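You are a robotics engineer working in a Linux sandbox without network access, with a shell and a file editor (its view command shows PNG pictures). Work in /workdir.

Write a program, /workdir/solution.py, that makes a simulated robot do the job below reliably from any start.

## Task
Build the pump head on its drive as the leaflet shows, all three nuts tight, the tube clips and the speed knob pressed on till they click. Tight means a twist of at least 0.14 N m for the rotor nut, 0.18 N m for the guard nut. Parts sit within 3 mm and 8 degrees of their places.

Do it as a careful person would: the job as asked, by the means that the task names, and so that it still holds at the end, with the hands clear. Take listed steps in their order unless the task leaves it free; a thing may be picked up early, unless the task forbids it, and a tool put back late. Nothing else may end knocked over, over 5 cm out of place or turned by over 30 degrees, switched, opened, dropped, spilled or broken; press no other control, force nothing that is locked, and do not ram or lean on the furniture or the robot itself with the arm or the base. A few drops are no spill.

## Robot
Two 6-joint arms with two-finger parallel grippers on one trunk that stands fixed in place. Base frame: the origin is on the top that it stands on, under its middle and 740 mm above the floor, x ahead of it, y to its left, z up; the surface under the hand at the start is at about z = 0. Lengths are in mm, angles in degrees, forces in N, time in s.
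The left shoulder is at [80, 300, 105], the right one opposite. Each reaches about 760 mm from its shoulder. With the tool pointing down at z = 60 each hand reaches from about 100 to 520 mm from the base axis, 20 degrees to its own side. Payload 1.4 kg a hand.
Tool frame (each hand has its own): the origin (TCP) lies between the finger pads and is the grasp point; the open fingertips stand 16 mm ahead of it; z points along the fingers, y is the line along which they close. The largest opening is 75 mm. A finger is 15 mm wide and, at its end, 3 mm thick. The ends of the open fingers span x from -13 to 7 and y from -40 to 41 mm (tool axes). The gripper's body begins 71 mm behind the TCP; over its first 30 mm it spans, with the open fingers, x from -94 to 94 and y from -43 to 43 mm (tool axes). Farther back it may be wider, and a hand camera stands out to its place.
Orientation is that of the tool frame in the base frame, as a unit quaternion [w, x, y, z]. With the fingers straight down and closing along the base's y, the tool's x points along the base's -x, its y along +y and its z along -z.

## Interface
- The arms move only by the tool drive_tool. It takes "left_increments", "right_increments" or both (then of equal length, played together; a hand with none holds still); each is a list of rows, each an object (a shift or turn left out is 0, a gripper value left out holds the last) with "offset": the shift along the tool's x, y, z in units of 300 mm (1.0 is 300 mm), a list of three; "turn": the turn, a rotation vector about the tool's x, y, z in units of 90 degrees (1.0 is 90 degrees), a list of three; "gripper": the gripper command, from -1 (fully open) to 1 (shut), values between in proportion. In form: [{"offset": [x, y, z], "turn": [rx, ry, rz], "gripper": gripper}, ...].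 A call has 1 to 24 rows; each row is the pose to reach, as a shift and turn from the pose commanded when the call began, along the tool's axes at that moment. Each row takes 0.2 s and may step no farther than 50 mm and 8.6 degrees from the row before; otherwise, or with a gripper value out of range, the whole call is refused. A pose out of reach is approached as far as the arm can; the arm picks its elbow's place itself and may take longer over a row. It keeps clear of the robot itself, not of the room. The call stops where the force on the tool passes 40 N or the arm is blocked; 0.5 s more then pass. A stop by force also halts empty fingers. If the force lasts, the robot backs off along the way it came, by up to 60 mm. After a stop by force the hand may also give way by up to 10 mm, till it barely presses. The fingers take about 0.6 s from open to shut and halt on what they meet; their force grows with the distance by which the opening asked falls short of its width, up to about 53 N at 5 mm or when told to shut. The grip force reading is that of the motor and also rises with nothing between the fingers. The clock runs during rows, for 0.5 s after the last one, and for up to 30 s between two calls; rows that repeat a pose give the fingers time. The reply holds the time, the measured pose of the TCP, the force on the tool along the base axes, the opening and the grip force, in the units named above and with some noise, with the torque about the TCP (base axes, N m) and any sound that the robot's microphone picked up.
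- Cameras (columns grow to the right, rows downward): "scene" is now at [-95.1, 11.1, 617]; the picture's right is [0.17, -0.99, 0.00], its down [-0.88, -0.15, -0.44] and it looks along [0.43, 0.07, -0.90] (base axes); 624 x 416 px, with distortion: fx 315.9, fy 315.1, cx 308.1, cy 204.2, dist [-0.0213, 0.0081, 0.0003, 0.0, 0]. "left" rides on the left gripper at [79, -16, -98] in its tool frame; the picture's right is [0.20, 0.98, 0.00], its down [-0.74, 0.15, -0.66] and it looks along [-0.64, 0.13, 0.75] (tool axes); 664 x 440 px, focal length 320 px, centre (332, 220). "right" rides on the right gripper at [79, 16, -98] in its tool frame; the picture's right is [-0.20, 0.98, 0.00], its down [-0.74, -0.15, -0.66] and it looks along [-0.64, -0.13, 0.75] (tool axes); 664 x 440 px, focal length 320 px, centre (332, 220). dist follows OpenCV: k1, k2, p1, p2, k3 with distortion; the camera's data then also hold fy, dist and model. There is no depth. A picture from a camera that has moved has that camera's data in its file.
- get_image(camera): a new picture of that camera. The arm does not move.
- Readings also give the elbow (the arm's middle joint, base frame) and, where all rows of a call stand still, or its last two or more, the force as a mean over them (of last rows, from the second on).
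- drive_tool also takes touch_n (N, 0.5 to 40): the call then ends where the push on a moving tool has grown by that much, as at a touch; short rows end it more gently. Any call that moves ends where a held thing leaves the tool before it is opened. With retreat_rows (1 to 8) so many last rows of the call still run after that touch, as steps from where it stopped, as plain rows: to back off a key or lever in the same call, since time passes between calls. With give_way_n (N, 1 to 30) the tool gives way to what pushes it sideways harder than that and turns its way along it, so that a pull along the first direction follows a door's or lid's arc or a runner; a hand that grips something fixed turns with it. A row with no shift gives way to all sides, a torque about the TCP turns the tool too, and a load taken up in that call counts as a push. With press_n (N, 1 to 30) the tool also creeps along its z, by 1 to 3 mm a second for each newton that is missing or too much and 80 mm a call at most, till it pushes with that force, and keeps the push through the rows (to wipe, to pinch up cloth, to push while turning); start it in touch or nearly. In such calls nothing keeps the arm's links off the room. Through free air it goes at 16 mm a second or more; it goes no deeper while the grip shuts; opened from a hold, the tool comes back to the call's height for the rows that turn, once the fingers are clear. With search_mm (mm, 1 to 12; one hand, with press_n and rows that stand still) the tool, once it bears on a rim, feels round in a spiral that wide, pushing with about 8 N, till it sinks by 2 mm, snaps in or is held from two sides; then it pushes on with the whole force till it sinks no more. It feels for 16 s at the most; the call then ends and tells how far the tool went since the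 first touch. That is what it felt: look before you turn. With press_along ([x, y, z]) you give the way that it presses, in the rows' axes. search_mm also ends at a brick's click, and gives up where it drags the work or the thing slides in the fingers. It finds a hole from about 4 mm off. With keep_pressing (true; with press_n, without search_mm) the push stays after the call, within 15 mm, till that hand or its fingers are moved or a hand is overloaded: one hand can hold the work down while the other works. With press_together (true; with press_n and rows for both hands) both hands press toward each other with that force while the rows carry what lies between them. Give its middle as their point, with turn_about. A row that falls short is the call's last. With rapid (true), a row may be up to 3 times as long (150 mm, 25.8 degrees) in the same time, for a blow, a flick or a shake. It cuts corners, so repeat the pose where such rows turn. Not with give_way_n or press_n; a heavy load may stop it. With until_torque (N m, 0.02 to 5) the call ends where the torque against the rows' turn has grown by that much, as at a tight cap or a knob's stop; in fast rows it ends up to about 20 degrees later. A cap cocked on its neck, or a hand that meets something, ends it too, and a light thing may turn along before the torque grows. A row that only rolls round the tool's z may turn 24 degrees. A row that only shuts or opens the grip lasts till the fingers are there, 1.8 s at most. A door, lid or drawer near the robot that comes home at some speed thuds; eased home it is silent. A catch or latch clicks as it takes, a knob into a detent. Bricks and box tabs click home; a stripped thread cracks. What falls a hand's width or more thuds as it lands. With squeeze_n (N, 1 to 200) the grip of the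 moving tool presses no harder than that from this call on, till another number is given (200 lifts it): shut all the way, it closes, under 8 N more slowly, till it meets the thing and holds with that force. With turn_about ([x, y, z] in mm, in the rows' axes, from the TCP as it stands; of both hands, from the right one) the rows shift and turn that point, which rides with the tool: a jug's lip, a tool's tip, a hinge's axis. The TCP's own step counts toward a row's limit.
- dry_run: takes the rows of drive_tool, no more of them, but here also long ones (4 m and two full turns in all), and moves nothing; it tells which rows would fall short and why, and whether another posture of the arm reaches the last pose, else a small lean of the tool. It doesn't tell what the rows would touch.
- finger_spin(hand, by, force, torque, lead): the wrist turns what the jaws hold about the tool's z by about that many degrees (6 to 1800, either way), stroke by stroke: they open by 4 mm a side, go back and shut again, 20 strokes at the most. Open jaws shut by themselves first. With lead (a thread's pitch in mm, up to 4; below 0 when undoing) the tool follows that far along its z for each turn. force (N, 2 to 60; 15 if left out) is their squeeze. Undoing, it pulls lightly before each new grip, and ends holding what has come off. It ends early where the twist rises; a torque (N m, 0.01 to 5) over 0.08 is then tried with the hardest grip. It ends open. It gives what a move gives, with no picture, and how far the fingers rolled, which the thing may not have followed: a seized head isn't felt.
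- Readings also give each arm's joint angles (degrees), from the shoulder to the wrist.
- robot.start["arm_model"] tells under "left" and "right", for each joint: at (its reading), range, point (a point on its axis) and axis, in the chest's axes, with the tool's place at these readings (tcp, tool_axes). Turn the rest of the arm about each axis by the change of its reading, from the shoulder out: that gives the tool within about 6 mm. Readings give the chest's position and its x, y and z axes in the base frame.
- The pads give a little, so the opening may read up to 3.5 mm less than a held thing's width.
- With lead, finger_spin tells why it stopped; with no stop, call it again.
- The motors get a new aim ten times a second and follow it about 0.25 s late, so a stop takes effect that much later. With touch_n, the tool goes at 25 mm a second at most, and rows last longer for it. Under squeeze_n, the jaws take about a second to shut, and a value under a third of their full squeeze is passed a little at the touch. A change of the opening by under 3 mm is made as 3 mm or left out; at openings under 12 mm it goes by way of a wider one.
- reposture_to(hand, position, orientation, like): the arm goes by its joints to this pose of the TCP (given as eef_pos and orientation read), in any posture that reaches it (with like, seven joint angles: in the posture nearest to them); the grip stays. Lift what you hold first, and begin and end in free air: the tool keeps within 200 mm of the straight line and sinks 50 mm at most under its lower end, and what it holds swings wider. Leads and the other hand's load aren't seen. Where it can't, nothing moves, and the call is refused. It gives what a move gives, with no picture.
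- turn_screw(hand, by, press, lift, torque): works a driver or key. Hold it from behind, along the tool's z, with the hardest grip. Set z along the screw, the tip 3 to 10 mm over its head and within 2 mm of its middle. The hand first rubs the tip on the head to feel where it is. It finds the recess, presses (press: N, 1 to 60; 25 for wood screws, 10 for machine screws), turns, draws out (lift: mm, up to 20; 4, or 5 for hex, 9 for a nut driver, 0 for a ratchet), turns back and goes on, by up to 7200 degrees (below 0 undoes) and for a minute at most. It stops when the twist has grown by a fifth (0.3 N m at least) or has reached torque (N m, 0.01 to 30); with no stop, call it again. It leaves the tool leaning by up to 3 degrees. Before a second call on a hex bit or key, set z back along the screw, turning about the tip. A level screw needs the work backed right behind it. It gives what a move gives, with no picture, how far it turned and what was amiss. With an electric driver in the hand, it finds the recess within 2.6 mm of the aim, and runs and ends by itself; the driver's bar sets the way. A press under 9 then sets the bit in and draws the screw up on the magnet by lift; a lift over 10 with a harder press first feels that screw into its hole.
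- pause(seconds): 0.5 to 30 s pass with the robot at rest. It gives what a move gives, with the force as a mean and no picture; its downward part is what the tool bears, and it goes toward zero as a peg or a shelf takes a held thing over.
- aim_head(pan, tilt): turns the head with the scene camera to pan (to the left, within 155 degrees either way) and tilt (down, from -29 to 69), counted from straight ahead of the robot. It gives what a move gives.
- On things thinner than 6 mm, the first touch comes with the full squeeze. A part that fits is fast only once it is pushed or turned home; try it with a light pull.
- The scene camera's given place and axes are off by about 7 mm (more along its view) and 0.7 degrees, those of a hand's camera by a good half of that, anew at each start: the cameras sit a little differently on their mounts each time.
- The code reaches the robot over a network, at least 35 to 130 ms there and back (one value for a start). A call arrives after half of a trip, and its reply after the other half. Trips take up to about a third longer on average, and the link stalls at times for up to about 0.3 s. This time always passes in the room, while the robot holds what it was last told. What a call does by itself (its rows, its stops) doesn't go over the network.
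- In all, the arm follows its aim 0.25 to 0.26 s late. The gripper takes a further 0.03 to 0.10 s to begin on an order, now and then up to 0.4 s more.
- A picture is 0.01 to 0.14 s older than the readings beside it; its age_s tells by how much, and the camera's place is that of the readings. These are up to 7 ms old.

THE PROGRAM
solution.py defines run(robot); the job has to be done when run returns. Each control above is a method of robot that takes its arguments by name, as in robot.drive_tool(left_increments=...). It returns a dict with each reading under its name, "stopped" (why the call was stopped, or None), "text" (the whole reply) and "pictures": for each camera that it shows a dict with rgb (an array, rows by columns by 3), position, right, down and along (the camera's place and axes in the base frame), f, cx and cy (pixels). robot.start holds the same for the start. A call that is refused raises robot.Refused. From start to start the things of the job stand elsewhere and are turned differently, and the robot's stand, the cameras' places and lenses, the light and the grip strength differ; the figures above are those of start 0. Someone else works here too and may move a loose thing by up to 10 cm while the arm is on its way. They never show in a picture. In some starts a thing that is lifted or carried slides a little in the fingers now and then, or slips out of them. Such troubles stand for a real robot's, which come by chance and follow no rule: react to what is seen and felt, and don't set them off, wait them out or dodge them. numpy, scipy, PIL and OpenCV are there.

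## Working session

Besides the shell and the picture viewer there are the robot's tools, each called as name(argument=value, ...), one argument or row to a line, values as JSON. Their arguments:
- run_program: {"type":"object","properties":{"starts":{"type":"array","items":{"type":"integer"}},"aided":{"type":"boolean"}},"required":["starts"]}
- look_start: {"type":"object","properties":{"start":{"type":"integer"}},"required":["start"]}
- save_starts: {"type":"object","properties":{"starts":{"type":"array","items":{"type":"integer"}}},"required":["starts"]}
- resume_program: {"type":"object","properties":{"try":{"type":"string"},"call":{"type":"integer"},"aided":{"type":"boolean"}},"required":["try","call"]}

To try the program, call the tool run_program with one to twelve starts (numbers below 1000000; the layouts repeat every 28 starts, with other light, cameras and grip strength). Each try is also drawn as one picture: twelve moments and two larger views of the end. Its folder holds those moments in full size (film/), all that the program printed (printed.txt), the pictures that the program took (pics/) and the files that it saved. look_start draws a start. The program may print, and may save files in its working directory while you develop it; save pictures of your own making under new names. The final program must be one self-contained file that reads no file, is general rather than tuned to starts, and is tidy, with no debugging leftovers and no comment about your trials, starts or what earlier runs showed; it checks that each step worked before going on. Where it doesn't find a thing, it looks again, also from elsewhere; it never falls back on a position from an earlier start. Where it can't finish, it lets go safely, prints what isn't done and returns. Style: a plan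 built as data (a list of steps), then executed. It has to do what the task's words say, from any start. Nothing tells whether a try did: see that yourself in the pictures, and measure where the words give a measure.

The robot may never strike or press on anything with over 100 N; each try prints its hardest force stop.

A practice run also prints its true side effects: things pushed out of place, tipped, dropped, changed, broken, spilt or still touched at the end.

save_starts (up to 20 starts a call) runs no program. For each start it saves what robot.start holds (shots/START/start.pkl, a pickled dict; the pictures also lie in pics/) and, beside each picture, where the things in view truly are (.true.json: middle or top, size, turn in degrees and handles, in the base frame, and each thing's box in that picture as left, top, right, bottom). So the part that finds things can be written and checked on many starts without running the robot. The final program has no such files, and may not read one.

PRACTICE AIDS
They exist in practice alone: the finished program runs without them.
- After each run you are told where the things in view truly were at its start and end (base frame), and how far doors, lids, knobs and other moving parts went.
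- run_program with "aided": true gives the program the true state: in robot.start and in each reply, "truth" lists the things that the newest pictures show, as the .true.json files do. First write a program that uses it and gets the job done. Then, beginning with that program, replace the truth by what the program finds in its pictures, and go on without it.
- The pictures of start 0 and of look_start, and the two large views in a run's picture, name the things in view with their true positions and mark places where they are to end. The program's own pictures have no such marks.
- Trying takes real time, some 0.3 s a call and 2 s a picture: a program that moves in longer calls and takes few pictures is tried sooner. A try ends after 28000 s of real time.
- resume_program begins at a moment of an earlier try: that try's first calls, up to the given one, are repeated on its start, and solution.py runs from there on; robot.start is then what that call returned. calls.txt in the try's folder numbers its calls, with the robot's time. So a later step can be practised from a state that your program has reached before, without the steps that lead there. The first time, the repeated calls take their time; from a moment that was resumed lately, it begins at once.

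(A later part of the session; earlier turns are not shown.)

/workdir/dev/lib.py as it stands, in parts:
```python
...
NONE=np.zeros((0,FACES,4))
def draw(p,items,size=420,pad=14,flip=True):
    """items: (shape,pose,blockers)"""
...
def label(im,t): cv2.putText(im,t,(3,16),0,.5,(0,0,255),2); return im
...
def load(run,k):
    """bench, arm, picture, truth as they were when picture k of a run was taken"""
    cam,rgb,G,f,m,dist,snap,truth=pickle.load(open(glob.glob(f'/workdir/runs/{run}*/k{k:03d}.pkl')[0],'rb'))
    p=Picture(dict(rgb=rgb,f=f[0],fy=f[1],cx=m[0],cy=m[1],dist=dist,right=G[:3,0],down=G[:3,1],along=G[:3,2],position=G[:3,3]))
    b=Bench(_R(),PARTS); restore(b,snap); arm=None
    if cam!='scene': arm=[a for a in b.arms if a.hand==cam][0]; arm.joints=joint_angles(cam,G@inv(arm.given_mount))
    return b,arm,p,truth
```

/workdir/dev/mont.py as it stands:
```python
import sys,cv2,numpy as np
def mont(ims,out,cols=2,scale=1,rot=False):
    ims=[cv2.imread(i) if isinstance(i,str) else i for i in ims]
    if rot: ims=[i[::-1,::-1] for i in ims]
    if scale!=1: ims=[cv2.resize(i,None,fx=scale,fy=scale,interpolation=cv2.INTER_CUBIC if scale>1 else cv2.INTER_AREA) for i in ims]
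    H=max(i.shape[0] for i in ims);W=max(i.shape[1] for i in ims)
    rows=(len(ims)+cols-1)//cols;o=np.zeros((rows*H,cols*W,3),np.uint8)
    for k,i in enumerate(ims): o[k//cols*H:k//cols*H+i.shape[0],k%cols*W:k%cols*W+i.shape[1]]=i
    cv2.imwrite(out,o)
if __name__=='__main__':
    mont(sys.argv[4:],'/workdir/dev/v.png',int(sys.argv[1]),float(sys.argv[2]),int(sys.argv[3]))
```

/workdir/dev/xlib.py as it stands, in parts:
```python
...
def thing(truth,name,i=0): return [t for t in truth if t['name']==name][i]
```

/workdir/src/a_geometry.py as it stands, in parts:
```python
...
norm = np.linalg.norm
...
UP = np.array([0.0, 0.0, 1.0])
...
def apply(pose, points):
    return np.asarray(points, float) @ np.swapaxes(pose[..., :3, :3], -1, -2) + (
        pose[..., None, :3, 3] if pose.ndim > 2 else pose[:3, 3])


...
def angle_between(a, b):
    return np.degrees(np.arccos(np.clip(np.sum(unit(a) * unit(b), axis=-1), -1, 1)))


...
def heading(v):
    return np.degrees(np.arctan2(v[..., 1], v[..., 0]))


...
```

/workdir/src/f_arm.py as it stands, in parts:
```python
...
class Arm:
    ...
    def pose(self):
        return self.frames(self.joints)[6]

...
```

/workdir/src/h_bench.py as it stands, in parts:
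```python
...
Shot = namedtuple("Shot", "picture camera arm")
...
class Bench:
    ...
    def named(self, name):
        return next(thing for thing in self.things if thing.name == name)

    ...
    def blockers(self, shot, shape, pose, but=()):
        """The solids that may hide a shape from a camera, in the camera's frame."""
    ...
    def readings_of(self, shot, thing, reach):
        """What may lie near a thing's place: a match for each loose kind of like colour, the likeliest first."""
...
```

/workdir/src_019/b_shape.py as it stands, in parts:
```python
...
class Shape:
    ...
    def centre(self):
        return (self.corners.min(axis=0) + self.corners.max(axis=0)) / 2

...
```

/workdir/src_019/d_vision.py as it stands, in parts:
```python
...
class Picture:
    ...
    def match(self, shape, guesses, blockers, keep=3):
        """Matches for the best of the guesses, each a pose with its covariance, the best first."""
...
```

```bash
cd /workdir; grep -n "identify\|SETBACK\|search" runs/020_start319/notes.txt | sed -n '/p16[0-9]\]/,$p' | cut -c1-220 | head -60; cat dev/t_c.py; cat dev/ed.py
```

```text
from lib import *
# t_c.py run thing k... : crops round a thing's estimate with the overlay
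run,name=sys.argv[1],sys.argv[2].replace('_',' '); ims=[]
for k in map(int,sys.argv[3:]):
    b,arm,p,T=load(run,k); t=b.named(name); E=arm.camera().pose if arm else p.given_pose
    im=cv2.imread(glob.glob(f'/workdir/runs/{run}*/o{k:03d}.jpg')[0]); c=apply(inv(E),t.centre); uv=p.project(c)*2
    if arm: uv=p.size*2-uv
    r=int(max(t.shape.radius*2.6,50)*640/c[2]); im=cv2.getRectSubPix(im,(2*r,2*r),tuple(map(float,uv)))
    ims.append(label(cv2.resize(im,(440,440),interpolation=cv2.INTER_CUBIC),str(k)))
ims+=[0*ims[0]]*(-len(ims)%4); cv2.imwrite('v.png',np.vstack([np.hstack(ims[i:i+4]) for i in range(0,len(ims),4)]))
def sub(f,*pairs):
    f=f if f.endswith('.py') else f'/workdir/src/{f}.py'; s=open(f).read()
    for a,b in pairs:
        if isinstance(a,tuple): i=s.index(a[0]); j=s.index(a[1],i) if a[1] else len(s); s=s[:i]+b+s[j:]
        else:
            assert a in s,(f,a); s=s.replace(a,b)
    open(f,'w').write(s)
```

```bash
cd /workdir; grep -h -B4 "SETBACK" runs/020_start333/notes.txt runs/020_start326/notes.txt runs/020_start327/notes.txt | cut -c1-200; echo; grep -h "see . \(drive\|rotor\) " runs/020_*/notes.txt | awk '{print $6,$7, int($9*10)/10}' | sort | uniq -c | head -50
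```

```text
[235 t337 p54]    see l rotor True 0.43 0.28 [-0.2  0.1  0.4 -0.   0.  -0. ]
[237 t340 p55]    see l plate True 0.72 0.84 [ 0.2  0.  -0.2  0.  -0.  -0.1]
[237 t340 p55]    see l drive True 0.81 0.48 [ 0.1 -0.  -0.  -0.  -0.1 -0. ]
[237 t340 p55]    see l rotor False
[237 t340 p55] SETBACK the rotor has moved 
--
[249 t355 p56] leg left (50, (0, 0, np.float64(6.25)), 30, 1.5) 0 7 0 [364.65  -0.12  82.02]
[255 t360 p57]    see l plate True 0.83 1.0 [-0.4  0.3  0.8 -0.  -0.3 -0. ]
[256 t362 p57] closed in [ 0.8   0.29 -0.08 -0.04  0.05 -0.03] [-0.8, -0.5, 0.7]
[258 t365 p57] REPLY drive_tool {'stopped': 'stopped in row 4 (left hand): the held thing left the tool; the commanded pose is now the measured one', 'stopped in row 4 (left hand)': 'the held thing le
[258 t365 p57] SETBACK the plate has slipped out of the fingers 
--
[287 t400 p64] miss [-0.61 -0.47 -0.47 -0.19 -0.18 -0.07]
[292 t408 p65]    see l plate True 0.71 0.84 [ 0.2  0.  -0.2  0.  -0.  -0. ]
[292 t408 p65]    see l drive True 0.81 0.52 [-0.1 -0.2  0.1  0.  -0.  -0. ]
[292 t408 p65]    see l rotor False
[292 t408 p65] SETBACK the rotor has moved 
--
[380 t527 p84]    see r rotor nut True 0.71 1.0 [ 0.1 -0.9  1.5  0.1 -0.4 -0. ]
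[383 t531 p84] closed in [-0.42 -0.45  1.27  0.25 -0.34  0.25] [0.9, 0.0, -0.4]
[386 t534 p85]    see r rotor nut True 0.61 0.68 [-1.  -0.1  1.7 -0.1 -0.6  0. ]
[388 t536 p85] REPLY drive_tool {'stopped': 'stopped in row 5 (right hand): the held thing left the tool; the commanded pose is now the measured one', 'stopped in row 5 (right hand)': 'the held thing 
[388 t536 p85] SETBACK the rotor nut has slipped out of the fingers 
--
[737 t1083 p152]    see r rack True 0.5 0.6 [ 0.8 -1.4 -0.  -0.  -0.   0.1]
[737 t1083 p152]    identify red clip True [('red clip', 0.73, 0.67, 1.0, 0)] True [ 236.  -416.2    7.6] tilt 90.0
[737 t1083 p152] cost 69.0
[737 t1083 p152] leg right (20, (0, 0, 20), -50, 4) 0 7 0 [302.26 -27.4   56.31]
[741 t1090 p152] SETBACK the robot's own body is in the arm's way 
--
[263 t395 p70]    see l plate True 0.86 1.0 [ 0.5 -0.4  1.6 -1.2 -0.1 -0.3]
[264 t397 p70] closed in [ 0.42 -0.66 -0.16 -0.04  0.15  0.17] [0.5, 0.0, 2.3]
[267 t400 p71]    see l plate True 0.85 0.88 [-18.4  -1.    1.9  -1.8   0.3  -0.7]
[271 t411 p71] REPLY drive_tool {'left hand out of reach, approached as far as the arm can': "row 2 (row 2: the arm would meet the robot's body; short by 11.0 mm and 1.0 degrees)"}
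[271 t411 p71] SETBACK the arm fell short of a pose 
--
[709 t1074 p155]    see r drive True 0.54 0.21 [-0.3 -0.3 -0.3 -0.2  0.  -0. ]
[709 t1074 p155]    twice guard nut 1 [0.65 0.62 0.62 0.62 0.62]
[709 t1074 p155]    moved [ 0.6  0.1 -0.5 -0.   0.1  0. ]
[712 t1077 p157]    see r drive False
[712 t1077 p157] SETBACK the drive has moved 
--
[39 t60 p13] leg left (50, (0, 0, np.float64(4.682323793166384)), 15, 1.5) 0 7 0 [364.92  93.35  55.  ]
[45 t66 p14]    see l rotor True 0.55 0.96 [ 0.1  0.6 -0.   0.2 -0.4  0.1]
[47 t68 p14] closed in [-0.56 -0.13  0.59  0.03  0.19  0.09] [-0.4, -0.1, 0.1]
[49 t72 p14] REPLY drive_tool {'stopped': 'stopped in row 4 (left hand): the held thing left the tool; the commanded pose is now the measured one', 'stopped in row 4 (left hand)': 'the held thing left
[49 t72 p14] SETBACK the rotor has slipped out of the fingers 
--
[140 t199 p33]    see r roller 2 True 0.6 1.0 [-0.7 -1.1  2.4 -0.7 -0.5 -0. ]
[141 t201 p33] closed in [-0.4   0.19  0.24  0.28  0.14  0.27] [0.3, -1.2, 1.2]
[144 t204 p34]    see r roller 2 True 0.52 0.62 [-2.4  0.1  1.9 -0.2  0.4  0. ]
[146 t207 p34] REPLY drive_tool {'stopped': 'stopped in row 11 (right hand): the held thing left the tool; the commanded pose is now the measured one', 'heard': 'thud', 'stopped in row 11 (right hand)
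[146 t207 p34] SETBACK the roller 2 has slipped out of the fingers 
--
[756 t1144 p164]    see l guard True 0.68 0.76 [ 0.1 -0.1  0.  -0.1  0.1  0. ]
[756 t1144 p164]    see l drive True 0.59 0.17 [ 0.   0.3 -0.1  0.  -0.  -0. ]
[761 t1152 p165]    see l guard True 0.7 0.76 [-0.1 -0.1  0.1 -0.   0.   0. ]
[761 t1152 p165]    see l drive False
[761 t1152 p165] SETBACK the drive has moved 

      2 drive False 0
    181 drive True 0.1
    245 drive True 0.2
    284 drive True 0.3
    245 drive True 0.4
    335 drive True 0.5
    216 drive True 0.6
    158 drive True 0.7
    145 drive True 0.8
     82 drive True 0.9
     14 drive True 1
      2 rotor False 0
     26 rotor True 0.2
     47 rotor True 0.3
    101 rotor True 0.4
    113 rotor True 0.5
     53 rotor True 0.6
     42 rotor True 0.7
     36 rotor True 0.8
     65 rotor True 0.9
     11 rotor True 1
     34 rotor nut 0.5
    160 rotor nut 0.6
     27 rotor nut 0.7
      4 rotor nut 0.8
```

```bash
cd /workdir; grep -n "identify guard nut\|SETBACK\|search" runs/020_start319/notes.txt | cut -c1-200 | tail -70 | head -45
```

```text
857:[1235 t1852 p288]    search guard nut 2:311,-279
860:[1240 t1862 p289]    identify guard nut 2 False [('knob', 0.82, 0.77, 1.0, 1), ('guard nut 2', 0.61, 0.31, 0.32, -1)] True [ 310.7 -279.3   11.7] tilt 0.0
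863:[1243 t1866 p290]    identify guard nut 2 False [('knob', 0.83, 0.78, 1.0, 1), ('guard nut 2', 0.5, 0.08, 1.0, 0)] True [ 310.7 -279.3   11.7] tilt 0.0
866:[1246 t1872 p291]    identify guard nut 2 False [('knob', 0.73, 0.59, 1.0, 1), ('guard nut 2', 0.49, 0.06, 0.93, 0)] True [ 310.7 -279.3   11.7] tilt 0.0
871:[1249 t1877 p292]    search guard nut 2:MISSING
872:[1252 t1884 p293]    search guard nut 2:MISSING
873:[1257 t1895 p294]    search guard nut 2:546,-147
875:[1260 t1898 p295]    identify guard nut 2 None [('knob', 0.24, 0.01, 0.5, 0), ('guard nut 2', 0.5, 0.01, 0.33, 0)] None [ 545.5 -146.7    9. ] tilt 0.0
879:[1263 t1901 p296]    identify guard nut 2 False [('knob', 0.27, 0.06, 0.53, 1), ('guard nut 2', 0.38, 0.1, 0.52, 0)] None [ 545.5 -146.7    9. ] tilt 0.0
883:[1266 t1903 p297]    identify guard nut 2 False [('knob', 0.2, 0.17, 0.85, 1), ('guard nut 2', 0.51, 0.0, 0.69, 0)] None [ 545.5 -146.7    9. ] tilt 0.0
888:[1269 t1909 p298]    search guard nut 2:MISSING
889:[1272 t1914 p299]    search guard nut 2:MISSING
890:[1275 t1921 p300]    search guard nut 2:MISSING
891:[1281 t1934 p301]    search guard nut 2:308,-283
894:[1286 t1944 p302]    identify guard nut 2 False [('knob', 0.82, 0.77, 1.0, 1), ('guard nut 2', 0.7, 0.5, 0.18, -1)] True [ 308.4 -282.6   17.2] tilt 0.0
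897:[1289 t1948 p303]    identify guard nut 2 False [('knob', 0.81, 0.76, 1.0, 1), ('guard nut 2', 0.88, 0.81, 0.1, -1)] True [ 308.4 -282.6   17.2] tilt 0.0
899:[1292 t1955 p304]    identify guard nut 2 False [('knob', 0.64, 0.52, 1.0, 1), ('guard nut 2', 0.51, 0.07, 1.0, 0)] True [ 308.4 -282.6   17.2] tilt 0.0
904:[1295 t1961 p305]    search guard nut 2:MISSING
905:[1298 t1968 p306]    search guard nut 2:290,-346
907:[1303 t1979 p307]    identify guard nut 2 False [('knob', 0.24, 0.2, 0.56, 0), ('guard nut 2', 0.5, 0.06, 1.0, 0)] None [ 289.7 -345.5    9. ] tilt 0.0
910:[1306 t1982 p308]    identify guard nut 2 False [('knob', 0.38, 0.1, 1.0, 0), ('guard nut 2', 0.37, 0.1, 1.0, 0)] None [ 289.7 -345.5    9. ] tilt 0.0
913:[1309 t1985 p309]    identify guard nut 2 False [('knob', 0.76, 0.73, 1.0, 1), ('guard nut 2', 0.51, 0.42, 1.0, -1)] True [ 289.7 -345.5    9. ] tilt 0.0
918:[1312 t1989 p310]    search guard nut 2:MISSING
919:[1315 t1996 p311]    search guard nut 2:290,-247
922:[1320 t2006 p312]    identify guard nut 2 False [('knob', 0.19, 0.14, 1.0, 1), ('guard nut 2', 0.23, 0.07, 1.0, -1)] None [ 289.7 -246.6    9. ] tilt 0.0
925:[1323 t2010 p313]    identify guard nut 2 False [('knob', 0.19, 0.09, 0.96, 1), ('guard nut 2', 0.14, 0.04, 0.38, 0)] None [ 289.7 -246.6    9. ] tilt 0.0
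927:[1326 t2013 p314]    identify guard nut 2 False [('knob', 0.25, 0.08, 1.0, 1), ('guard nut 2', 0.53, 0.12, 1.0, 0)] None [ 289.7 -246.6    9. ] tilt 0.0
932:[1329 t2019 p315]    search guard nut 2:MISSING
933:[1332 t2026 p316]    search guard nut 2:MISSING
934:[1335 t2031 p317]    search guard nut 2:MISSING
935:[1340 t2039 p318]    search guard nut 2:MISSING
936:[1343 t2045 p319]    search guard nut 2:MISSING
937:[1348 t2057 p320]    search guard nut 2:MISSING
938:[1353 t2066 p321]    search guard nut 2:MISSING
939:[1356 t2073 p322]    search guard nut 2:MISSING
940:[1359 t2076 p323]    search guard nut 2:MISSING
941:[1365 t2089 p324]    search guard nut 2:213,-444
943:[1371 t2099 p325]    identify guard nut 2 False [('knob', 0.34, 0.29, 1.0, 0), ('guard nut 2', 0.53, 0.03, 1.0, 0)] None [ 212.5 -443.6    9. ] tilt 0.0
945:[1374 t2101 p326]    identify guard nut 2 False [('knob', 0.31, 0.23, 1.0, 0), ('guard nut 2', 0.54, 0.1, 1.0, 0)] None [ 212.5 -443.6    9. ] tilt 0.0
948:[1377 t2106 p327]    identify guard nut 2 False [('knob', 0.39, 0.3, 1.0, 0), ('guard nut 2', 0.55, 0.06, 1.0, 0)] None [ 212.5 -443.6    9. ] tilt 0.0
949:[1377 t2106 p327] SETBACK the guard nut 2 was not found 
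954:[1381 t2110 p328]    search guard nut 2:MISSING
955:[1385 t2118 p329]    search guard nut 2:MISSING
956:[1388 t2125 p330]    search guard nut 2:MISSING
957:[1391 t2131 p331]    search guard nut 2:MISSING
```

```bash
cd /workdir; grep -n "guard nut" runs/020_start319/notes.txt | grep "identify\|search\|SETBACK" | cut -c1-210 | awk 'NR<=34'; grep -n "identify guard nut 2 True" runs/020_start319/notes.txt | cut -c1-200; cd dev; python t_c.py 020_start319 guard_nut_2 174 175 176 177 178 179 180 181
```

```text
1:[7 t10 p3]    search drive:409,62 leaflet:582,69 board:353,-196 rack:384,-375 rotor:213,211 roller 1:360,-246 roller 2:247,-296 roller 3:478,-202 roller 4:571,-189 plate:395,252 rotor nut:291,-72 track:372,39
25:[36 t54 p12]    search rotor:211,213 roller 1:363,-251 roller 2:239,-295 roller 3:471,-205 roller 4:564,-194 plate:394,254 rotor nut:284,-70 track:371,402 blue clip:170,-118 red clip:430,-86 guard:258,69 gua
50:[72 t104 p19]    identify guard nut 1 None [('guard nut 1', 0.71, 0.51, 0.34, 1), ('knob', 0.72, 0.46, 0.34, 1)] None [ 333.2 -179.6   24.9] tilt 0.0
51:[72 t104 p19]    identify guard nut 2 None [('guard nut 2', 0.86, 0.65, 0.14, -1), ('knob', 0.79, 0.56, 0.17, 1)] None [ 468.4 -242.7    9.7] tilt 0.0
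52:[72 t104 p19]    identify knob True [('guard nut 2', 0.49, 0.44, 1.0, -1), ('knob', 0.76, 0.68, 1.0, 1)] True [ 313.1 -297.2    9.7] tilt 1.0
127:[163 t230 p41]    search roller 3:448,-197 roller 4:556,-194 plate:393,254 rotor nut:282,-70 track:371,402 blue clip:168,-119 red clip:429,-87 guard:260,69 guard nut 1:331,-180 guard nut 2:465,-243
133:[166 t237 p42]    identify guard nut 1 None [None, None] None [ 330.7 -179.6   26.2] tilt 0.0
134:[166 t237 p42]    identify guard nut 2 None [('knob', 0.4, 0.29, 0.8, 1), ('guard nut 2', 0.56, 0.49, 0.88, 1)] True [ 465.5 -242.6   11.1] tilt 0.0
171:[214 t308 p52]    identify guard nut 2 False [('knob', 0.43, 0.37, 0.48, 1), ('guard nut 2', 0.5, 0.43, 0.58, -1)] None [ 465.5 -242.6   11.1] tilt 0.0
249:[302 t420 p73]    identify guard nut 1 True [('knob', 0.74, 0.64, 0.82, 1), ('guard nut 1', 0.81, 0.75, 0.87, 1)] True [ 333.2 -179.5   22. ] tilt 0.0
486:[684 t988 p147]    identify guard nut 1 True [('knob', 0.71, 0.67, 0.89, 1), ('guard nut 1', 0.83, 0.78, 1.0, 1)] True [ 332.8 -178.5   21.5] tilt 1.0
597:[833 t1217 p174]    identify guard nut 2 False [('knob', 0.38, 0.35, 0.82, 1), ('guard nut 2', 0.46, 0.35, 0.81, 1)] None [ 465.5 -242.6   11.1] tilt 0.0
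599:[836 t1220 p175]    identify guard nut 2 None [('knob', 0.42, 0.31, 0.89, 1), ('guard nut 2', 0.52, 0.46, 0.95, 1)] True [ 465.5 -242.6   11.1] tilt 0.0
601:[839 t1224 p176]    identify guard nut 2 False [('knob', 0.29, 0.28, 1.0, 0), ('guard nut 2', 0.54, 0.05, 1.0, 0)] None [ 465.5 -242.6   11.1] tilt 0.0
606:[842 t1230 p177]    search guard nut 2:466,-243
609:[845 t1234 p178]    identify guard nut 2 None [('knob', 0.38, 0.31, 0.83, 1), ('guard nut 2', 0.5, 0.47, 0.95, 1)] True [ 466.3 -243.3   10.8] tilt 0.0
611:[848 t1237 p179]    identify guard nut 2 None [('knob', 0.39, 0.33, 0.85, 1), ('guard nut 2', 0.54, 0.49, 1.0, 1)] True [ 466.3 -243.3   10.8] tilt 0.0
613:[851 t1240 p180]    identify guard nut 2 False [('knob', 0.3, 0.26, 1.0, 0), ('guard nut 2', 0.54, 0.15, 1.0, 0)] None [ 466.3 -243.3   10.8] tilt 0.0
616:[855 t1248 p181]    identify guard nut 2 None [('knob', 0.31, 0.22, 1.0, 1), ('guard nut 2', 0.57, 0.48, 1.0, 0)] True [ 466.3 -243.3   10.8] tilt 0.0
621:[858 t1251 p182]    search guard nut 2:MISSING
622:[861 t1256 p183]    search guard nut 2:MISSING
623:[864 t1263 p184]    search guard nut 2:MISSING
624:[869 t1271 p185]    search guard nut 2:MISSING
625:[872 t1274 p186]    search guard nut 2:MISSING
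626:[875 t1277 p187]    search guard nut 2:MISSING
627:[880 t1285 p188]    search guard nut 2:MISSING
628:[885 t1293 p189]    search guard nut 2:MISSING
629:[890 t1303 p190]    search guard nut 2:MISSING
630:[895 t1313 p191]    search guard nut 2:MISSING
631:[898 t1315 p192]    search guard nut 2:MISSING
632:[901 t1319 p193]    search guard nut 2:MISSING
633:[907 t1330 p194]    search guard nut 2:278,-109
636:[910 t1335 p195]    identify guard nut 2 False [('knob', 0.23, 0.12, 0.86, 1), ('guard nut 2', 0.49, 0.1, 0.89, 0)] None [ 278.2 -108.7    9.2] tilt 0.0
639:[913 t1339 p196]    identify guard nut 2 False [('knob', 0.2, 0.05, 0.81, 1), ('guard nut 2', 0.51, 0.01, 0.86, 0)] None [ 278.2 -108.7    9.2] tilt 0.0
1009:[1479 t2268 p354]    identify guard nut 2 True [('knob', 0.39, 0.27, 1.0, 0), ('guard nut 2', 0.57, 0.46, 1.0, 0)] True [ 462.4 -243.8   13.3] tilt 89.0
1017:[1502 t2298 p357]    identify guard nut 2 True [('knob', 0.39, 0.34, 1.0, 1), ('guard nut 2', 0.59, 0.54, 1.0, 1)] True [ 135.9 -105.1   12.4] tilt 87.0Traceback (most recent call last):
  File "/workdir/dev/t_c.py", line 6, in <module>
    im=cv2.imread(glob.glob(f'/workdir/runs/{run}*/o{k:03d}.jpg')[0]); c=apply(inv(E),t.centre); uv=p.project(c)*2
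                                                                                      ^^^^^^^^
  File "/workdir/src/e_filter.py", line 128, in centre
    return apply(self.pose, self.shape.centre)
                 ^^^^^^^^^
  File "/workdir/src/e_filter.py", line 124, in pose
    return self.locate().pose
           ~~~~~~~~~~~^^
  File "/workdir/src/e_filter.py", line 112, in locate
    return self.parent.locate() @ self.within_parent() if self.parent else self.within_parent()
                                                                           ~~~~~~~~~~~~~~~~~~^^
  File "/workdir/src/e_filter.py", line 109, in within_parent
    return Estimate.exact(self.anchor) @ self.filter.twist(self.block)
           ~~~~~~~~~~~~~~~~~~~~~~~~~~~~^~~~~~~~~~~~~~~~~~~~~~~~~~~~~~~
  File "/workdir/src/e_filter.py", line 16, in __matmul__
    return Estimate(self.pose @ other.pose, adjoint(inv(other.pose)) @ self.slope + other.slope)
                    ~~~~~~~~~~^~~~~~~~~~~~
ValueError: matmul: Input operand 0 does not have enough dimensions (has 0, gufunc core with signature (n?,k),(k,m?)->(n?,m?) requires 1)
```

View /workdir/dev/v.png

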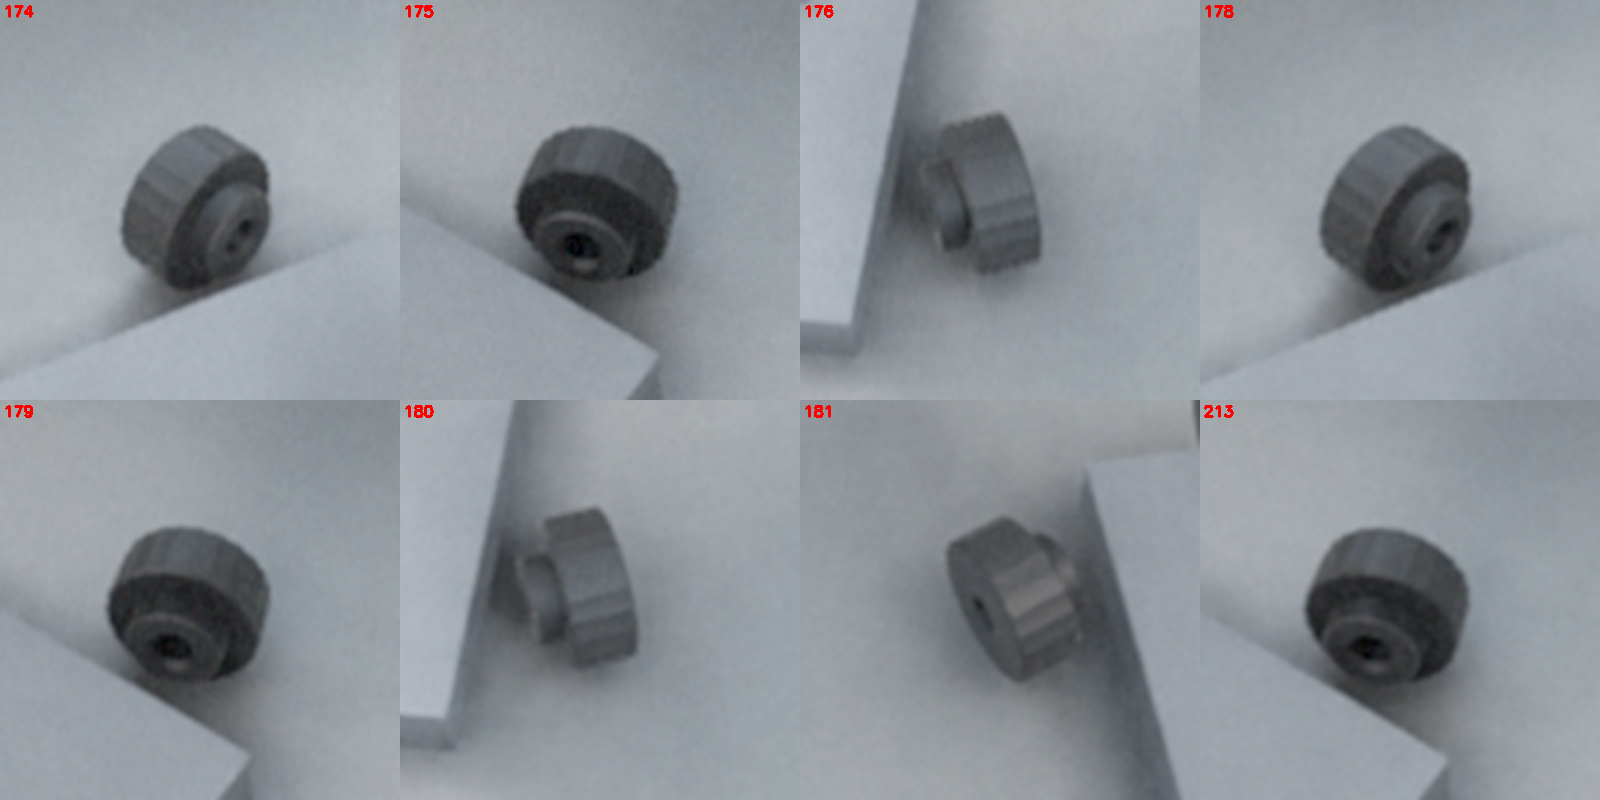

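```bash
cd /workdir/dev; cat > t_319.py <<'E'
from lib import *
ims=[]
for k in (174,175,176,178,179,180,181,354):
    b,arm,p,T=load('020_start319',k); t=b.named('guard nut 2'); shot=Shot(p,arm.camera,arm)
    R=b.readings_of(shot,t,6); r=[x for x in R if x.thing is t][0]
    c=apply(r.pose,t.shape.centre); ax=r.pose[:3,2]
    print(k,round(p.grain,1),round(r.match.quality,2),round(r.match.weakest,2),c.round(1),'tilt',angle_between(ax,UP).round(),'head',heading(ax).round(),'dist',norm(r.match.pose[:3,3]).round(), t.centre.round(),t.seen_from.round())
    ims.append(label(cv2.resize(draw(p,[(t.shape,r.match.pose,NONE)]),(400,400)),str(k)))
cv2.imwrite('v.png',np.vstack([np.hstack(ims[:4]),np.hstack(ims[4:])]))
print([ (x['centre'],x['tilt']) for x in T if x['name']=='guard nut'])
E
python t_319.py; grep -n "def nut" -A14 ../src/c_models.py; grep -n "KINDS" -A22 ../src/c_models.py | tail -30
```

```text
174 2.0 0.46 0.35 [ 463.1 -244.1    8.2] tilt 36.0 head 117.0 dist 175.0 [ 465. -243.   11.] [-94.   0. 630.]
175 1.9 0.57 0.53 [ 461.1 -244.    11.6] tilt 90.0 head 19.0 dist 160.0 [ 465. -243.   11.] [-94.   0. 630.]
176 1.8 0.52 0.18 [ 455.1 -244.4   25.6] tilt 78.0 head 177.0 dist 160.0 [ 465. -243.   11.] [-94.   0. 630.]
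178 1.9 0.51 0.49 [ 460.1 -242.5   12.7] tilt 88.0 head 21.0 dist 158.0 [ 466. -243.   11.] [-94.  -0. 630.]
179 1.8 0.56 0.49 [ 462.5 -242.4    9.6] tilt 29.0 head -119.0 dist 175.0 [ 466. -243.   11.] [-94.  -0. 630.]
180 1.8 0.55 0.5 [ 461.5 -243.4   13.1] tilt 89.0 head 19.0 dist 169.0 [ 466. -243.   11.] [-94.  -0. 630.]
181 1.8 0.57 0.47 [ 462.2 -242.9   13. ] tilt 90.0 head 19.0 dist 169.0 [ 466. -243.   11.] [-94.  -0. 630.]
354 1.8 0.57 0.45 [ 462.1 -243.5   12.9] tilt 90.0 head 19.0 dist 168.0 [ 469. -244.   10.] [-97.   2. 627.]
[([466.0, -232.0, 13.0], 90), ([411.0, 167.0, 108.0], 0)]
57:def nut_shape():
58-    shape = Shape(1.2).rod(0, 0, 13.3, 6, 16).rod(0, 0, 7.5, 0, 6).circle(0, 0, 0, 7.5).bored(16, True)
59-    return shape.circle(0, 0, 16, 13.3).circle(0, 0, 6, 13.3).circle(0, 0, 16, 3.35).circle(0, 0, 0, 3.35)
60-
61-
62-def knob_shape():
63-    shape = Shape(1.2).rod(0, 0, 12.65, 0, 17.5).column(0, 0, 11.5, 0, 19.3).bored(19.3, False)
64-    return shape.circle(0, 0, 19.3, 11.5).circle(0, 0, 17.5, 12.65, 0.6).circle(0, 0, 0, 12.65).circle(0, 0, 0, 3.2)
65-
66-
67-def clip_shape():
68-    width, depth, slot, floor, top = 19.5, 15.3, 6.2, 15.6, 29.6
69-    shape = Shape(1.2).box(0, 0, 9.6, 5.4, 0.2, PEG_LENGTH, foot_weight=1).block(0, 0, width, depth, PEG_LENGTH, floor)
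70-    shape.rectangle(0, 0, PEG_LENGTH, width, depth)
71-    for side in (1, -1):
193:KINDS = part_kinds()
194:KINDS.update({name: Kind(shape, None, [], [Rest(np.eye(4), period, 0, 0)], 0, colour) for name, shape, period, colour in (
195-    ("drive", drive_shape(), 360, "cream"), ("leaflet", leaflet_shape(), 360, "paper"),
196-    ("board", board_shape(), 180, "slate"), ("rack", rack_shape(), 180, "steel"))})
197-
198-GUARD_STAND = Shape().block(0, 0, 90, 12, -GUARD_REST, 0).block(-45, 0, 14, 62, -GUARD_REST, 0).block(45, 0, 14, 62, -GUARD_REST, 0)
199-FINGER_EDGES = (((-42.0, 1.55, -27.5), (-6.1, -0.4, 12.45)), ((-6.1, -0.4, 12.45), (6.4, -0.54, 12.9)),
200-                ((6.5, 2.5, 14.2), (6.3, 7.2, -10.9)), ((6.4, 7.9, -14.0), (6.4, 20.8, -44.4)))
201-FINGER_PIECES = (((-6.5, -0.5, 13), (6.5, -0.5, 13), (-6.5, 2.5, 14), (6.5, 2.5, 14),
202-                  (-29, 1, -13), (6.5, 1, -13), (-29, 7.5, -13), (6.5, 7.5, -13)),
203-                 ((-29, 1, -13), (6.5, 1, -13), (-29, 7.5, -13), (6.5, 7.5, -13),
204-                  (-66, 3, -54), (6.5, 3, -54), (-66, 25, -54), (6.5, 25, -54)))
205-
206-
207-@lru_cache(maxsize=64)
208-def gripper_shape(opening):
209-    """What the hand's own camera sees of it, in the tool's frame."""
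210-    shape = Shape().block(-44, 0, 104, 150, -90, -52)
211-    for side in (1, -1):
212-        for piece in FINGER_PIECES:
213-            shape.solid((np.array(piece) + (0, opening / 2, 0)) * (1, side, 1))
214-        for edge in FINGER_EDGES:
215-            shape.line(*(np.array(edge) + (0, opening / 2, 0)) * (1, side, 1))
216-    return shape
```

View /workdir/dev/v.png

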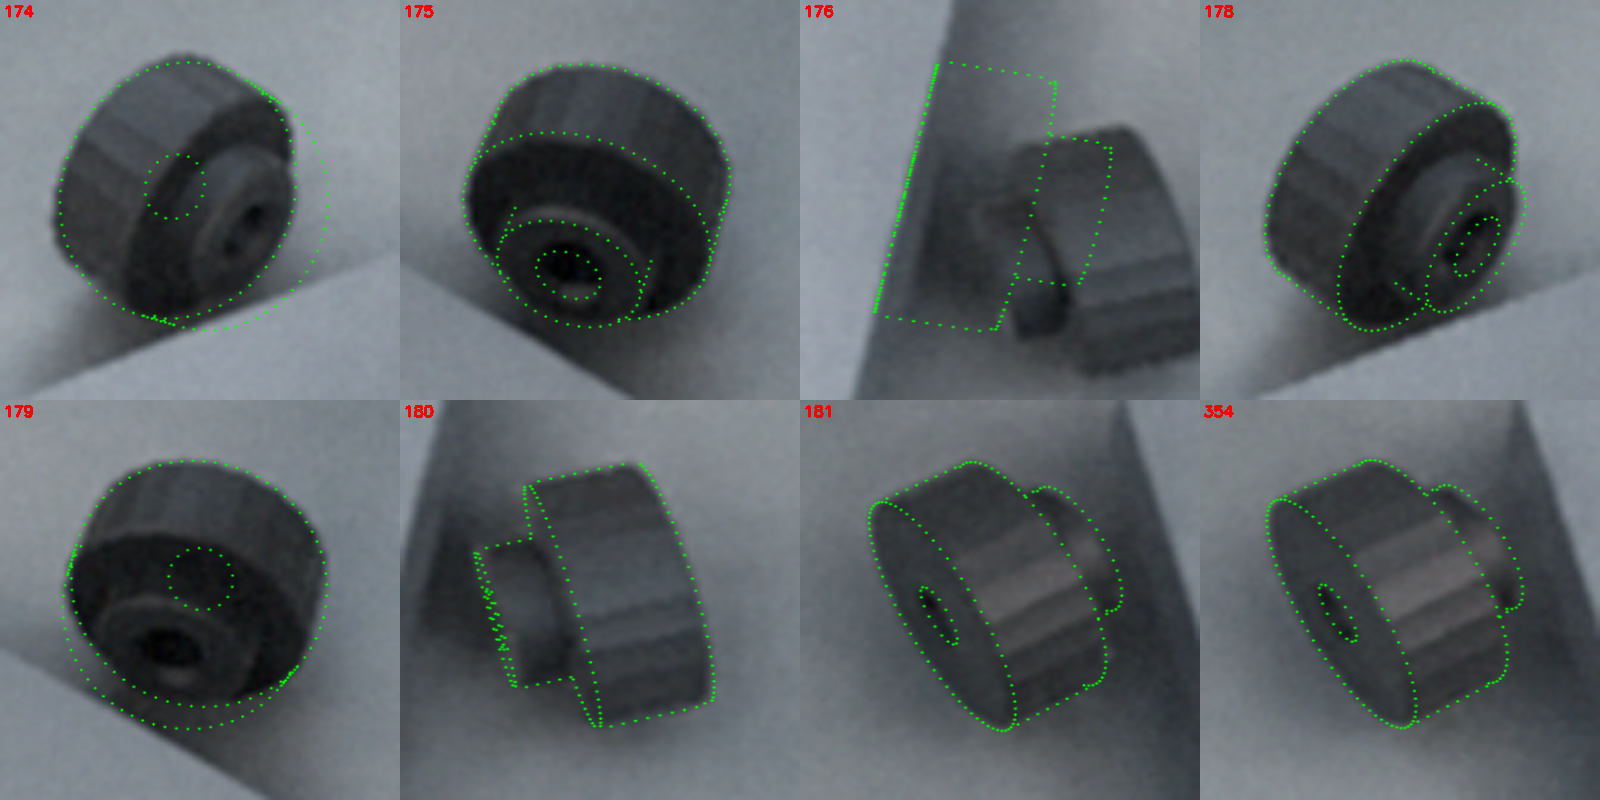

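```bash
cd /workdir/dev; cat > t_nutfit.py <<'E'
from lib import *
import re
cases=[]
for f in sorted(glob.glob('/workdir/runs/0[12][890]_*/notes.txt')):
    run=f.split('/')[-2]; n=0
    for l in open(f):
        m=re.match(r'\[\d+ t\d+ p(\d+)\]    identify ((?:guard nut \d|rotor nut)) True .* tilt (\d+)',l)
        if m and (float(m[3])>15 or n<1) and glob.glob(f'/workdir/runs/{run}/k{int(m[1])+1:03d}.pkl'):
            n+=float(m[3])<=15
            k=int(m[1]); b,arm,p,T=load(run,k); t=b.named(m[2])
            if not t.known: continue
            shot=Shot(p,arm.camera,arm); R=[x for x in b.readings_of(shot,t,6) if x.thing.kind is t.kind]
            if not R: continue
            r=R[0]; cases.append((p.rgb.astype('u1'),p.focal,p.middle,r.match.pose,b.blockers(shot,t.shape,r.pose,[t]),float(m[3]),run,k,r.match.quality))
for k in (175,178,180,181):
    b,arm,p,T=load('020_start319',k); t=b.named('guard nut 2'); shot=Shot(p,arm.camera,arm); r=[x for x in b.readings_of(shot,t,6) if x.thing is t][0]
    cases.append((p.rgb.astype('u1'),p.focal,p.middle,r.match.pose,b.blockers(shot,t.shape,r.pose,[t]),90.,'319',k,r.match.quality))
pickle.dump(cases,open('nutcases.pkl','wb')); print([(c[5],round(c[8],2)) for c in cases])
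E
time python t_nutfit.py
```

```text
[(1.0, np.float64(0.78)), (1.0, np.float64(0.72)), (0.0, np.float64(0.82)), (1.0, np.float64(0.82)), (1.0, np.float64(0.88)), (1.0, np.float64(0.52)), (1.0, np.float64(0.83)), (0.0, np.float64(0.84)), (1.0, np.float64(0.81)), (0.0, np.float64(0.71)), (1.0, np.float64(0.8)), (2.0, np.float64(0.77)), (1.0, np.float64(0.8)), (1.0, np.float64(0.77)), (1.0, np.float64(0.85)), (0.0, np.float64(0.77)), (0.0, np.float64(0.72)), (0.0, np.float64(0.76)), (1.0, np.float64(0.82)), (1.0, np.float64(0.79)), (0.0, np.float64(0.84)), (0.0, np.float64(0.84)), (179.0, np.float64(0.68)), (95.0, np.float64(0.65)), (0.0, np.float64(0.81)), (0.0, np.float64(0.77)), (1.0, np.float64(0.69)), (1.0, np.float64(0.83)), (41.0, np.float64(0.72)), (41.0, np.float64(0.71)), (0.0, np.float64(0.83)), (90.0, np.float64(0.72)), (1.0, np.float64(0.89)), (0.0, np.float64(0.86)), (179.0, np.float64(0.69)), (0.0, np.float64(0.81)), (90.0, np.float64(0.85)), (89.0, np.float64(0.57)), (87.0, np.float64(0.59)), (2.0, np.float64(0.86)), (89.0, np.float64(0.54)), (91.0, np.float64(0.66)), (0.0, np.float64(0.73)), (90.0, np.float64(0.65)), (64.0, np.float64(0.74)), (1.0, np.float64(0.7)), (0.0, np.float64(0.71)), (1.0, np.float64(0.74)), (180.0, np.float64(0.68)), (178.0, np.float64(0.64)), (89.0, np.float64(0.52)), (90.0, np.float64(0.57)), (90.0, np.float64(0.51)), (90.0, np.float64(0.55)), (90.0, np.float64(0.57))]
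real	0m27.948s
user	0m45.999s
sys	0m0.862s
```

```bash
cd /workdir; cat src/b_shape.py | sed -n 1,135p; sed -n 95,193p src/c_models.py
```

```text
# ---------------------------------------------------------------- shapes

FACES = 14


def circle_points(x, y, z, radius, angles):
    angles = np.radians(angles)
    return np.stack([x + radius * np.cos(angles), y + radius * np.sin(angles), z + 0 * angles], axis=-1)


def hull_planes(corners):
    """The outward planes of a convex body, padded to a fixed count."""
    planes = ConvexHull(corners).equations
    planes = planes[np.unique(planes.round(3), axis=0, return_index=True)[1]]
    return np.resize(planes, (FACES, 4))


def moved_solids(solids, pose):
    return solids @ inv(pose)


def hidden(eye, points, solids, swell=0.0):
    """Which points lie behind or inside one of the solids, seen from the eye."""
    if not len(solids) or not len(points):
        return np.zeros(len(points), bool)
    planes = solids.reshape(-1, 4).astype(np.float32)
    outside = (planes[:, :3] @ eye + planes[:, 3] - swell).astype(np.float32).reshape(-1, FACES, 1)
    closing = (planes[:, :3] @ (eye - points).T.astype(np.float32)).reshape(-1, FACES, len(points))
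    closing[closing == 0] = 1e-9
    crossing = outside / closing
    enter = np.where(closing > 0, crossing, 0).max(axis=1)
    leave = np.where(closing < 0, crossing, 1).min(axis=1)
    return (enter < leave).any(axis=0)


def hulls_of(bodies):
    """The corners of all the convex solids of shapes with their poses."""
    return [apply(pose, hull) for shape, pose in bodies for hull in shape.hulls]


class Shape:
    """A thing as convex solids, and as the edge samples that a camera may see of it."""

    def __init__(self, spacing=1.5):
        self.spacing = spacing
        self.solids = np.zeros((0, FACES, 4))
        self.hulls, self.corners = [], np.zeros((0, 3))
        self.creases = np.zeros((0, 7))
        self.rounds = np.zeros((0, 12))
        self.ends = ()

    def solid(self, corners):
        self.solids = np.concatenate([self.solids, hull_planes(corners)[None]])
        self.hulls.append(corners)
        self.corners = np.concatenate(self.hulls)
        return self

    @property
    def centre(self):
        return (self.corners.min(axis=0) + self.corners.max(axis=0)) / 2

    @property
    def radius(self):
        return norm(self.corners - self.centre, axis=1).max()

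    def _along(self, start, end):
        start, end = np.asarray(start, float), np.asarray(end, float)
        count = int(np.clip(norm(end - start) / self.spacing, 3, 40))
        shares = (np.arange(count)[:, None] + 1) / (count + 1)
        return start + (end - start) * shares, np.tile(unit(end - start), (count, 1))

    def _crease(self, points, tangents, weight):
        self.creases = np.concatenate([self.creases, np.c_[points, tangents, np.full(len(points), weight)]])
        return self

    def line(self, start, end, weight=1.0):
        return self._crease(*self._along(start, end), weight)

    def circle(self, x, y, z, radius, weight=1.0, arc=(0, 360)):
        count = int(np.clip(np.radians(arc[1] - arc[0]) * radius / self.spacing, 12, 90))
        angles = arc[0] + (arc[1] - arc[0]) * (np.arange(count) + 0.5) / count
        return self._crease(circle_points(x, y, z, radius, angles), circle_points(0, 0, 0, 1, angles + 90), weight)

    def rectangle(self, x, y, z, width, depth, weight=1.0):
        corners = [(x + i * width / 2, y + j * depth / 2, z) for i, j in ((-1, -1), (1, -1), (1, 1), (-1, 1))]
        for i in range(4):
            self.line(corners[i - 1], corners[i], weight)
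        return self

    def rounding(self, start, end, radius, facing=(0, 0, 0), spread=180, weight=1.0):
        """A round surface about an axis, whose outline shows where its normal is within spread of facing."""
        points, tangents = self._along(start, end)
        rest = np.r_[weight, radius, unit(np.array(facing, float)), np.cos(np.radians(spread))]
        self.rounds = np.concatenate([self.rounds, np.c_[points, tangents, np.tile(rest, (len(points), 1))]])
        return self

    def block(self, x, y, width, depth, foot, top):
        return self.solid(np.array(list(itertools.product(
            (x - width / 2, x + width / 2), (y - depth / 2, y + depth / 2), (foot, top)))))

    def box(self, x, y, width, depth, foot, top, weight=1.0, foot_weight=0.4):
        self.block(x, y, width, depth, foot, top)
        self.rectangle(x, y, top, width, depth, weight).rectangle(x, y, foot, width, depth, foot_weight)
        for i, j in itertools.product((-0.5, 0.5), repeat=2):
            self.line((x + i * width, y + j * depth, foot), (x + i * width, y + j * depth, top), weight)
        return self

    def column(self, x, y, radius, foot, top):
        angles = np.arange(12) * 30.0
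        return self.solid(np.concatenate([circle_points(x, y, z, radius, angles) for z in (foot, top)]))

    def rod(self, x, y, radius, foot, top, weight=1.0):
        return self.column(x, y, radius, foot, top).rounding((x, y, foot), (x, y, top), radius, weight=weight)

    def bored(self, top, through):
        """Notes a hole along the z axis, from the foot on."""
        self.ends = ((0, -1, True), (top, 1, through))
        return self

    def edges(self, eye):
        """Points, tangents and weights of the edges and outlines for an eye given in the shape's frame."""
        centres, tangents, weights, radii, facing, limit = np.split(self.rounds, (3, 6, 7, 8, 11), axis=1)
        toward = eye - centres
        toward -= tangents * np.sum(toward * tangents, axis=1, keepdims=True)
        sine = radii / np.maximum(norm(toward, axis=1, keepdims=True), radii)
        across = np.cross(tangents, unit(toward)) * np.sqrt(1 - sine ** 2)
        samples = [self.creases]
        for side in (1, -1):
            normals = unit(toward) * sine + side * across
            shows = np.sum(normals * facing, axis=1, keepdims=True) >= limit
            samples.append(np.c_[centres + radii * normals, tangents, weights * shows])
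        samples = np.concatenate(samples)
        return samples[:, :3], samples[:, 3:6], samples[:, 6]
        x = side * POST_SPAN
        shape.rod(x, 0, 8.9, 0, top).block(side * 54, 0, 10, 10, 0, top).circle(x, 0, top, 3.6)
        shape.circle(x, 0, top, 8.9, 1, (middle - 145, middle + 145)).circle(x, 0, 0.2, 8.9, 0.6)
    return shape


def guard_shape():
    shape, top = Shape(2.0), GUARD_HEIGHT
    for side in (1, -1):
        shape.block(side * 47.6, 0, 60.8, 56, 0, top).block(0, side * 22.6, 40, 10.8, 0, top)
        shape.circle(side * POST_SPAN, 0, top, 3.4, 0.6)
    for i, j in QUARTERS:
        shape.line((i * 78, j * 28, 0), (i * 78, j * 28, top), 0.5)
    return shape.rectangle(0, 0, top, 156, 56).rectangle(0, 0, 0, 156, 56, 0.7).circle(0, 0, top, 17.1)


def leaflet_shape():
    face = np.array([(0, -210, 12), (0, 210, 12), (138, 210, 273), (138, -210, 273)], float)
    shape = Shape(6.0).solid(np.concatenate([face, face * (1, 1, 0)]))
    for i in range(4):
        shape.line(face[i - 1], face[i])
    return shape


def board_shape():
    shape = Shape(3.0).box(0, 0, 136, 184, 0, BOARD_TOP)
    for x, y in itertools.product((-46, 0, 46), (-69, -23, 23, 69)):
        shape.column(x, y, 2.5, BOARD_TOP, BOARD_TOP + 7)
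    return shape


def rack_shape():
    shape = Shape(3.0).box(0, 0, 46, 196, 0, 30).block(0, 0, 19, 171, 30, 80)
    for y in range(-76, 77, 38):
        shape.circle(0, y, 79, 7.5, 0.5).circle(0, y, 30, 8.5, 0.5)
    return shape


Grasp = namedtuple("Grasp", "pose width point tilt cost")
Rest = namedtuple("Rest", "turn period tipping cost")
Kind = namedtuple("Kind", "shape turns grasps rests squeeze colour")
ROUND = rot_z(np.arange(0, 360, 15))


def grasps(grips, tilts, depths, behind=0.0):
    """Tool poses for grips (point, bearing, width, cost), with the point at each depth along the fingers."""
    return [Grasp(shift(*point) @ pointing(bearing, tilt) @ shift(behind, 0, -depth), width, point, tilt, cost + depth_cost)
            for point, bearing, width, cost in grips for depth, depth_cost in depths for tilt in tilts]


def flat_grasps(width):
    """Tool poses across a thin slab, with the fingertips' lowest corner just over its foot."""
    return [grasp for tilt in range(-30, 51, 5) for over, cost in ((1.6, 0), (3.0, 1.5))
            for grasp in grasps([((0, 0, over + 6.5 * abs(np.sin(np.radians(tilt)))), 0, width, cost)], [tilt], [(14.5, 0)])]


def resting(shape, turn):
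    """The pose of a turned shape that stands on z = 0 with its centre over the origin."""
    centre = apply(turn, shape.centre)
    return shift(-centre[0], -centre[1], -apply(turn, shape.corners)[:, 2].min()) @ turn


def part_kinds():
    steep, around = range(-30, 61, 5), range(-180, 180, 5)
    quarters, halves = rot_z([0, 90, 180, 270]), rot_z([0, 180])
    small = ((6, 0), (9, 1.5), (12, 4), (15, 8), (18.5, 20))
    upright, overturned, on_side = Rest(np.eye(4), 0, 30, 0), Rest(rot_y(180), 0, 30, 0), Rest(rot_y(90), 360, 20, 4)
    across_wall = [(turn, 45.3, 12.8, abs(turn) / 12) for turn in (0, -20, 20, -40, 40)] + [(turn, 55.7, 34.8, 0) for turn in (-90, 90)]
    wall = [(circle_points(0, 0, TRACK_HEIGHT, radius, 90 + turn), turn + back, width, cost)
            for turn, radius, width, cost in across_wall for back in (0, 180)]
    on_pin = [((PIN_SPAN, PIN_SPAN, 28), bearing, 5, 15) for bearing in range(0, 360, 30)]
    clip_grips = [((0, 0, 20), 90, 20, 0), ((0, 0, 20), 0, 16, 1)]
    end_on = [grasp._replace(pose=shift(0, 0, 15) @ rot_x(90) @ grasp.pose, point=(0, 0, 15))
              for grasp in grasps([((0, 0, 0), back, 30, 5) for back in (0, 180)], around, small[1:4])]
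    nut = (ROUND, grasps([((0, 0, 10), 0, 26.6, 0)], around, small),
           [upright._replace(tipping=20), overturned, on_side._replace(tipping=10), Rest(rot_y(43), 360, 0, None),
            Rest(rot_y(65), 360, 0, None)], 20)
    return {
        "rotor": Kind(rotor_shape(), quarters, flat_grasps(50) + grasps(on_pin, steep[::2], small[:1]),
                      [Rest(np.eye(4), 90, 0, 0)], 35, "metal"),
        "plate": Kind(plate_shape(), quarters, flat_grasps(50),
                      [Rest(np.eye(4), 90, 0, 0)], 30, "black"),
        "track": Kind(track_shape(), rot_z([0]), grasps(wall, range(0, 41, 10), ((-2, 0),), 5.6),
                      [Rest(np.eye(4), 360, 0, 0)], 45, "teal"),
        "guard": Kind(guard_shape(), halves, grasps([((x, 0, 4), 0, 56, abs(x) / 4) for x in (0, -15, 15)], steep,
                                                    ((7, 0), (10, 1), (13, 3))), [Rest(np.eye(4), 180, 0, 0)], 40, "orange"),
        "roller": Kind(roller_shape(), np.concatenate([ROUND, ROUND @ shift(0, 0, 18) @ rot_y(180)]),
                       grasps([((0, 0, 10), 0, 22, 0)], around, small), [upright, on_side._replace(period=180)], 20, "white"),
        "brass nut": Kind(nut_shape(), *nut, "brass"),
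        "black nut": Kind(nut_shape(), *nut, "black"),
        "knob": Kind(knob_shape(), ROUND, grasps([((0, 0, 11), 0, 26, 0)], around, small),
                     [upright, overturned, on_side], 25, "black"),
        **{f"{colour} clip": Kind(clip_shape(), halves, grasps(clip_grips, around, small[:4]) + end_on,
                                  [Rest(rot_x(90), 360, 20, 0), Rest(rot_y(90), 360, 20, 2), Rest(rot_x(180), 180, 0, None),
                                   Rest(np.eye(4), 180, 0, 8)], 25, colour) for colour in ("blue", "red")},
    }


KINDS = part_kinds()
```

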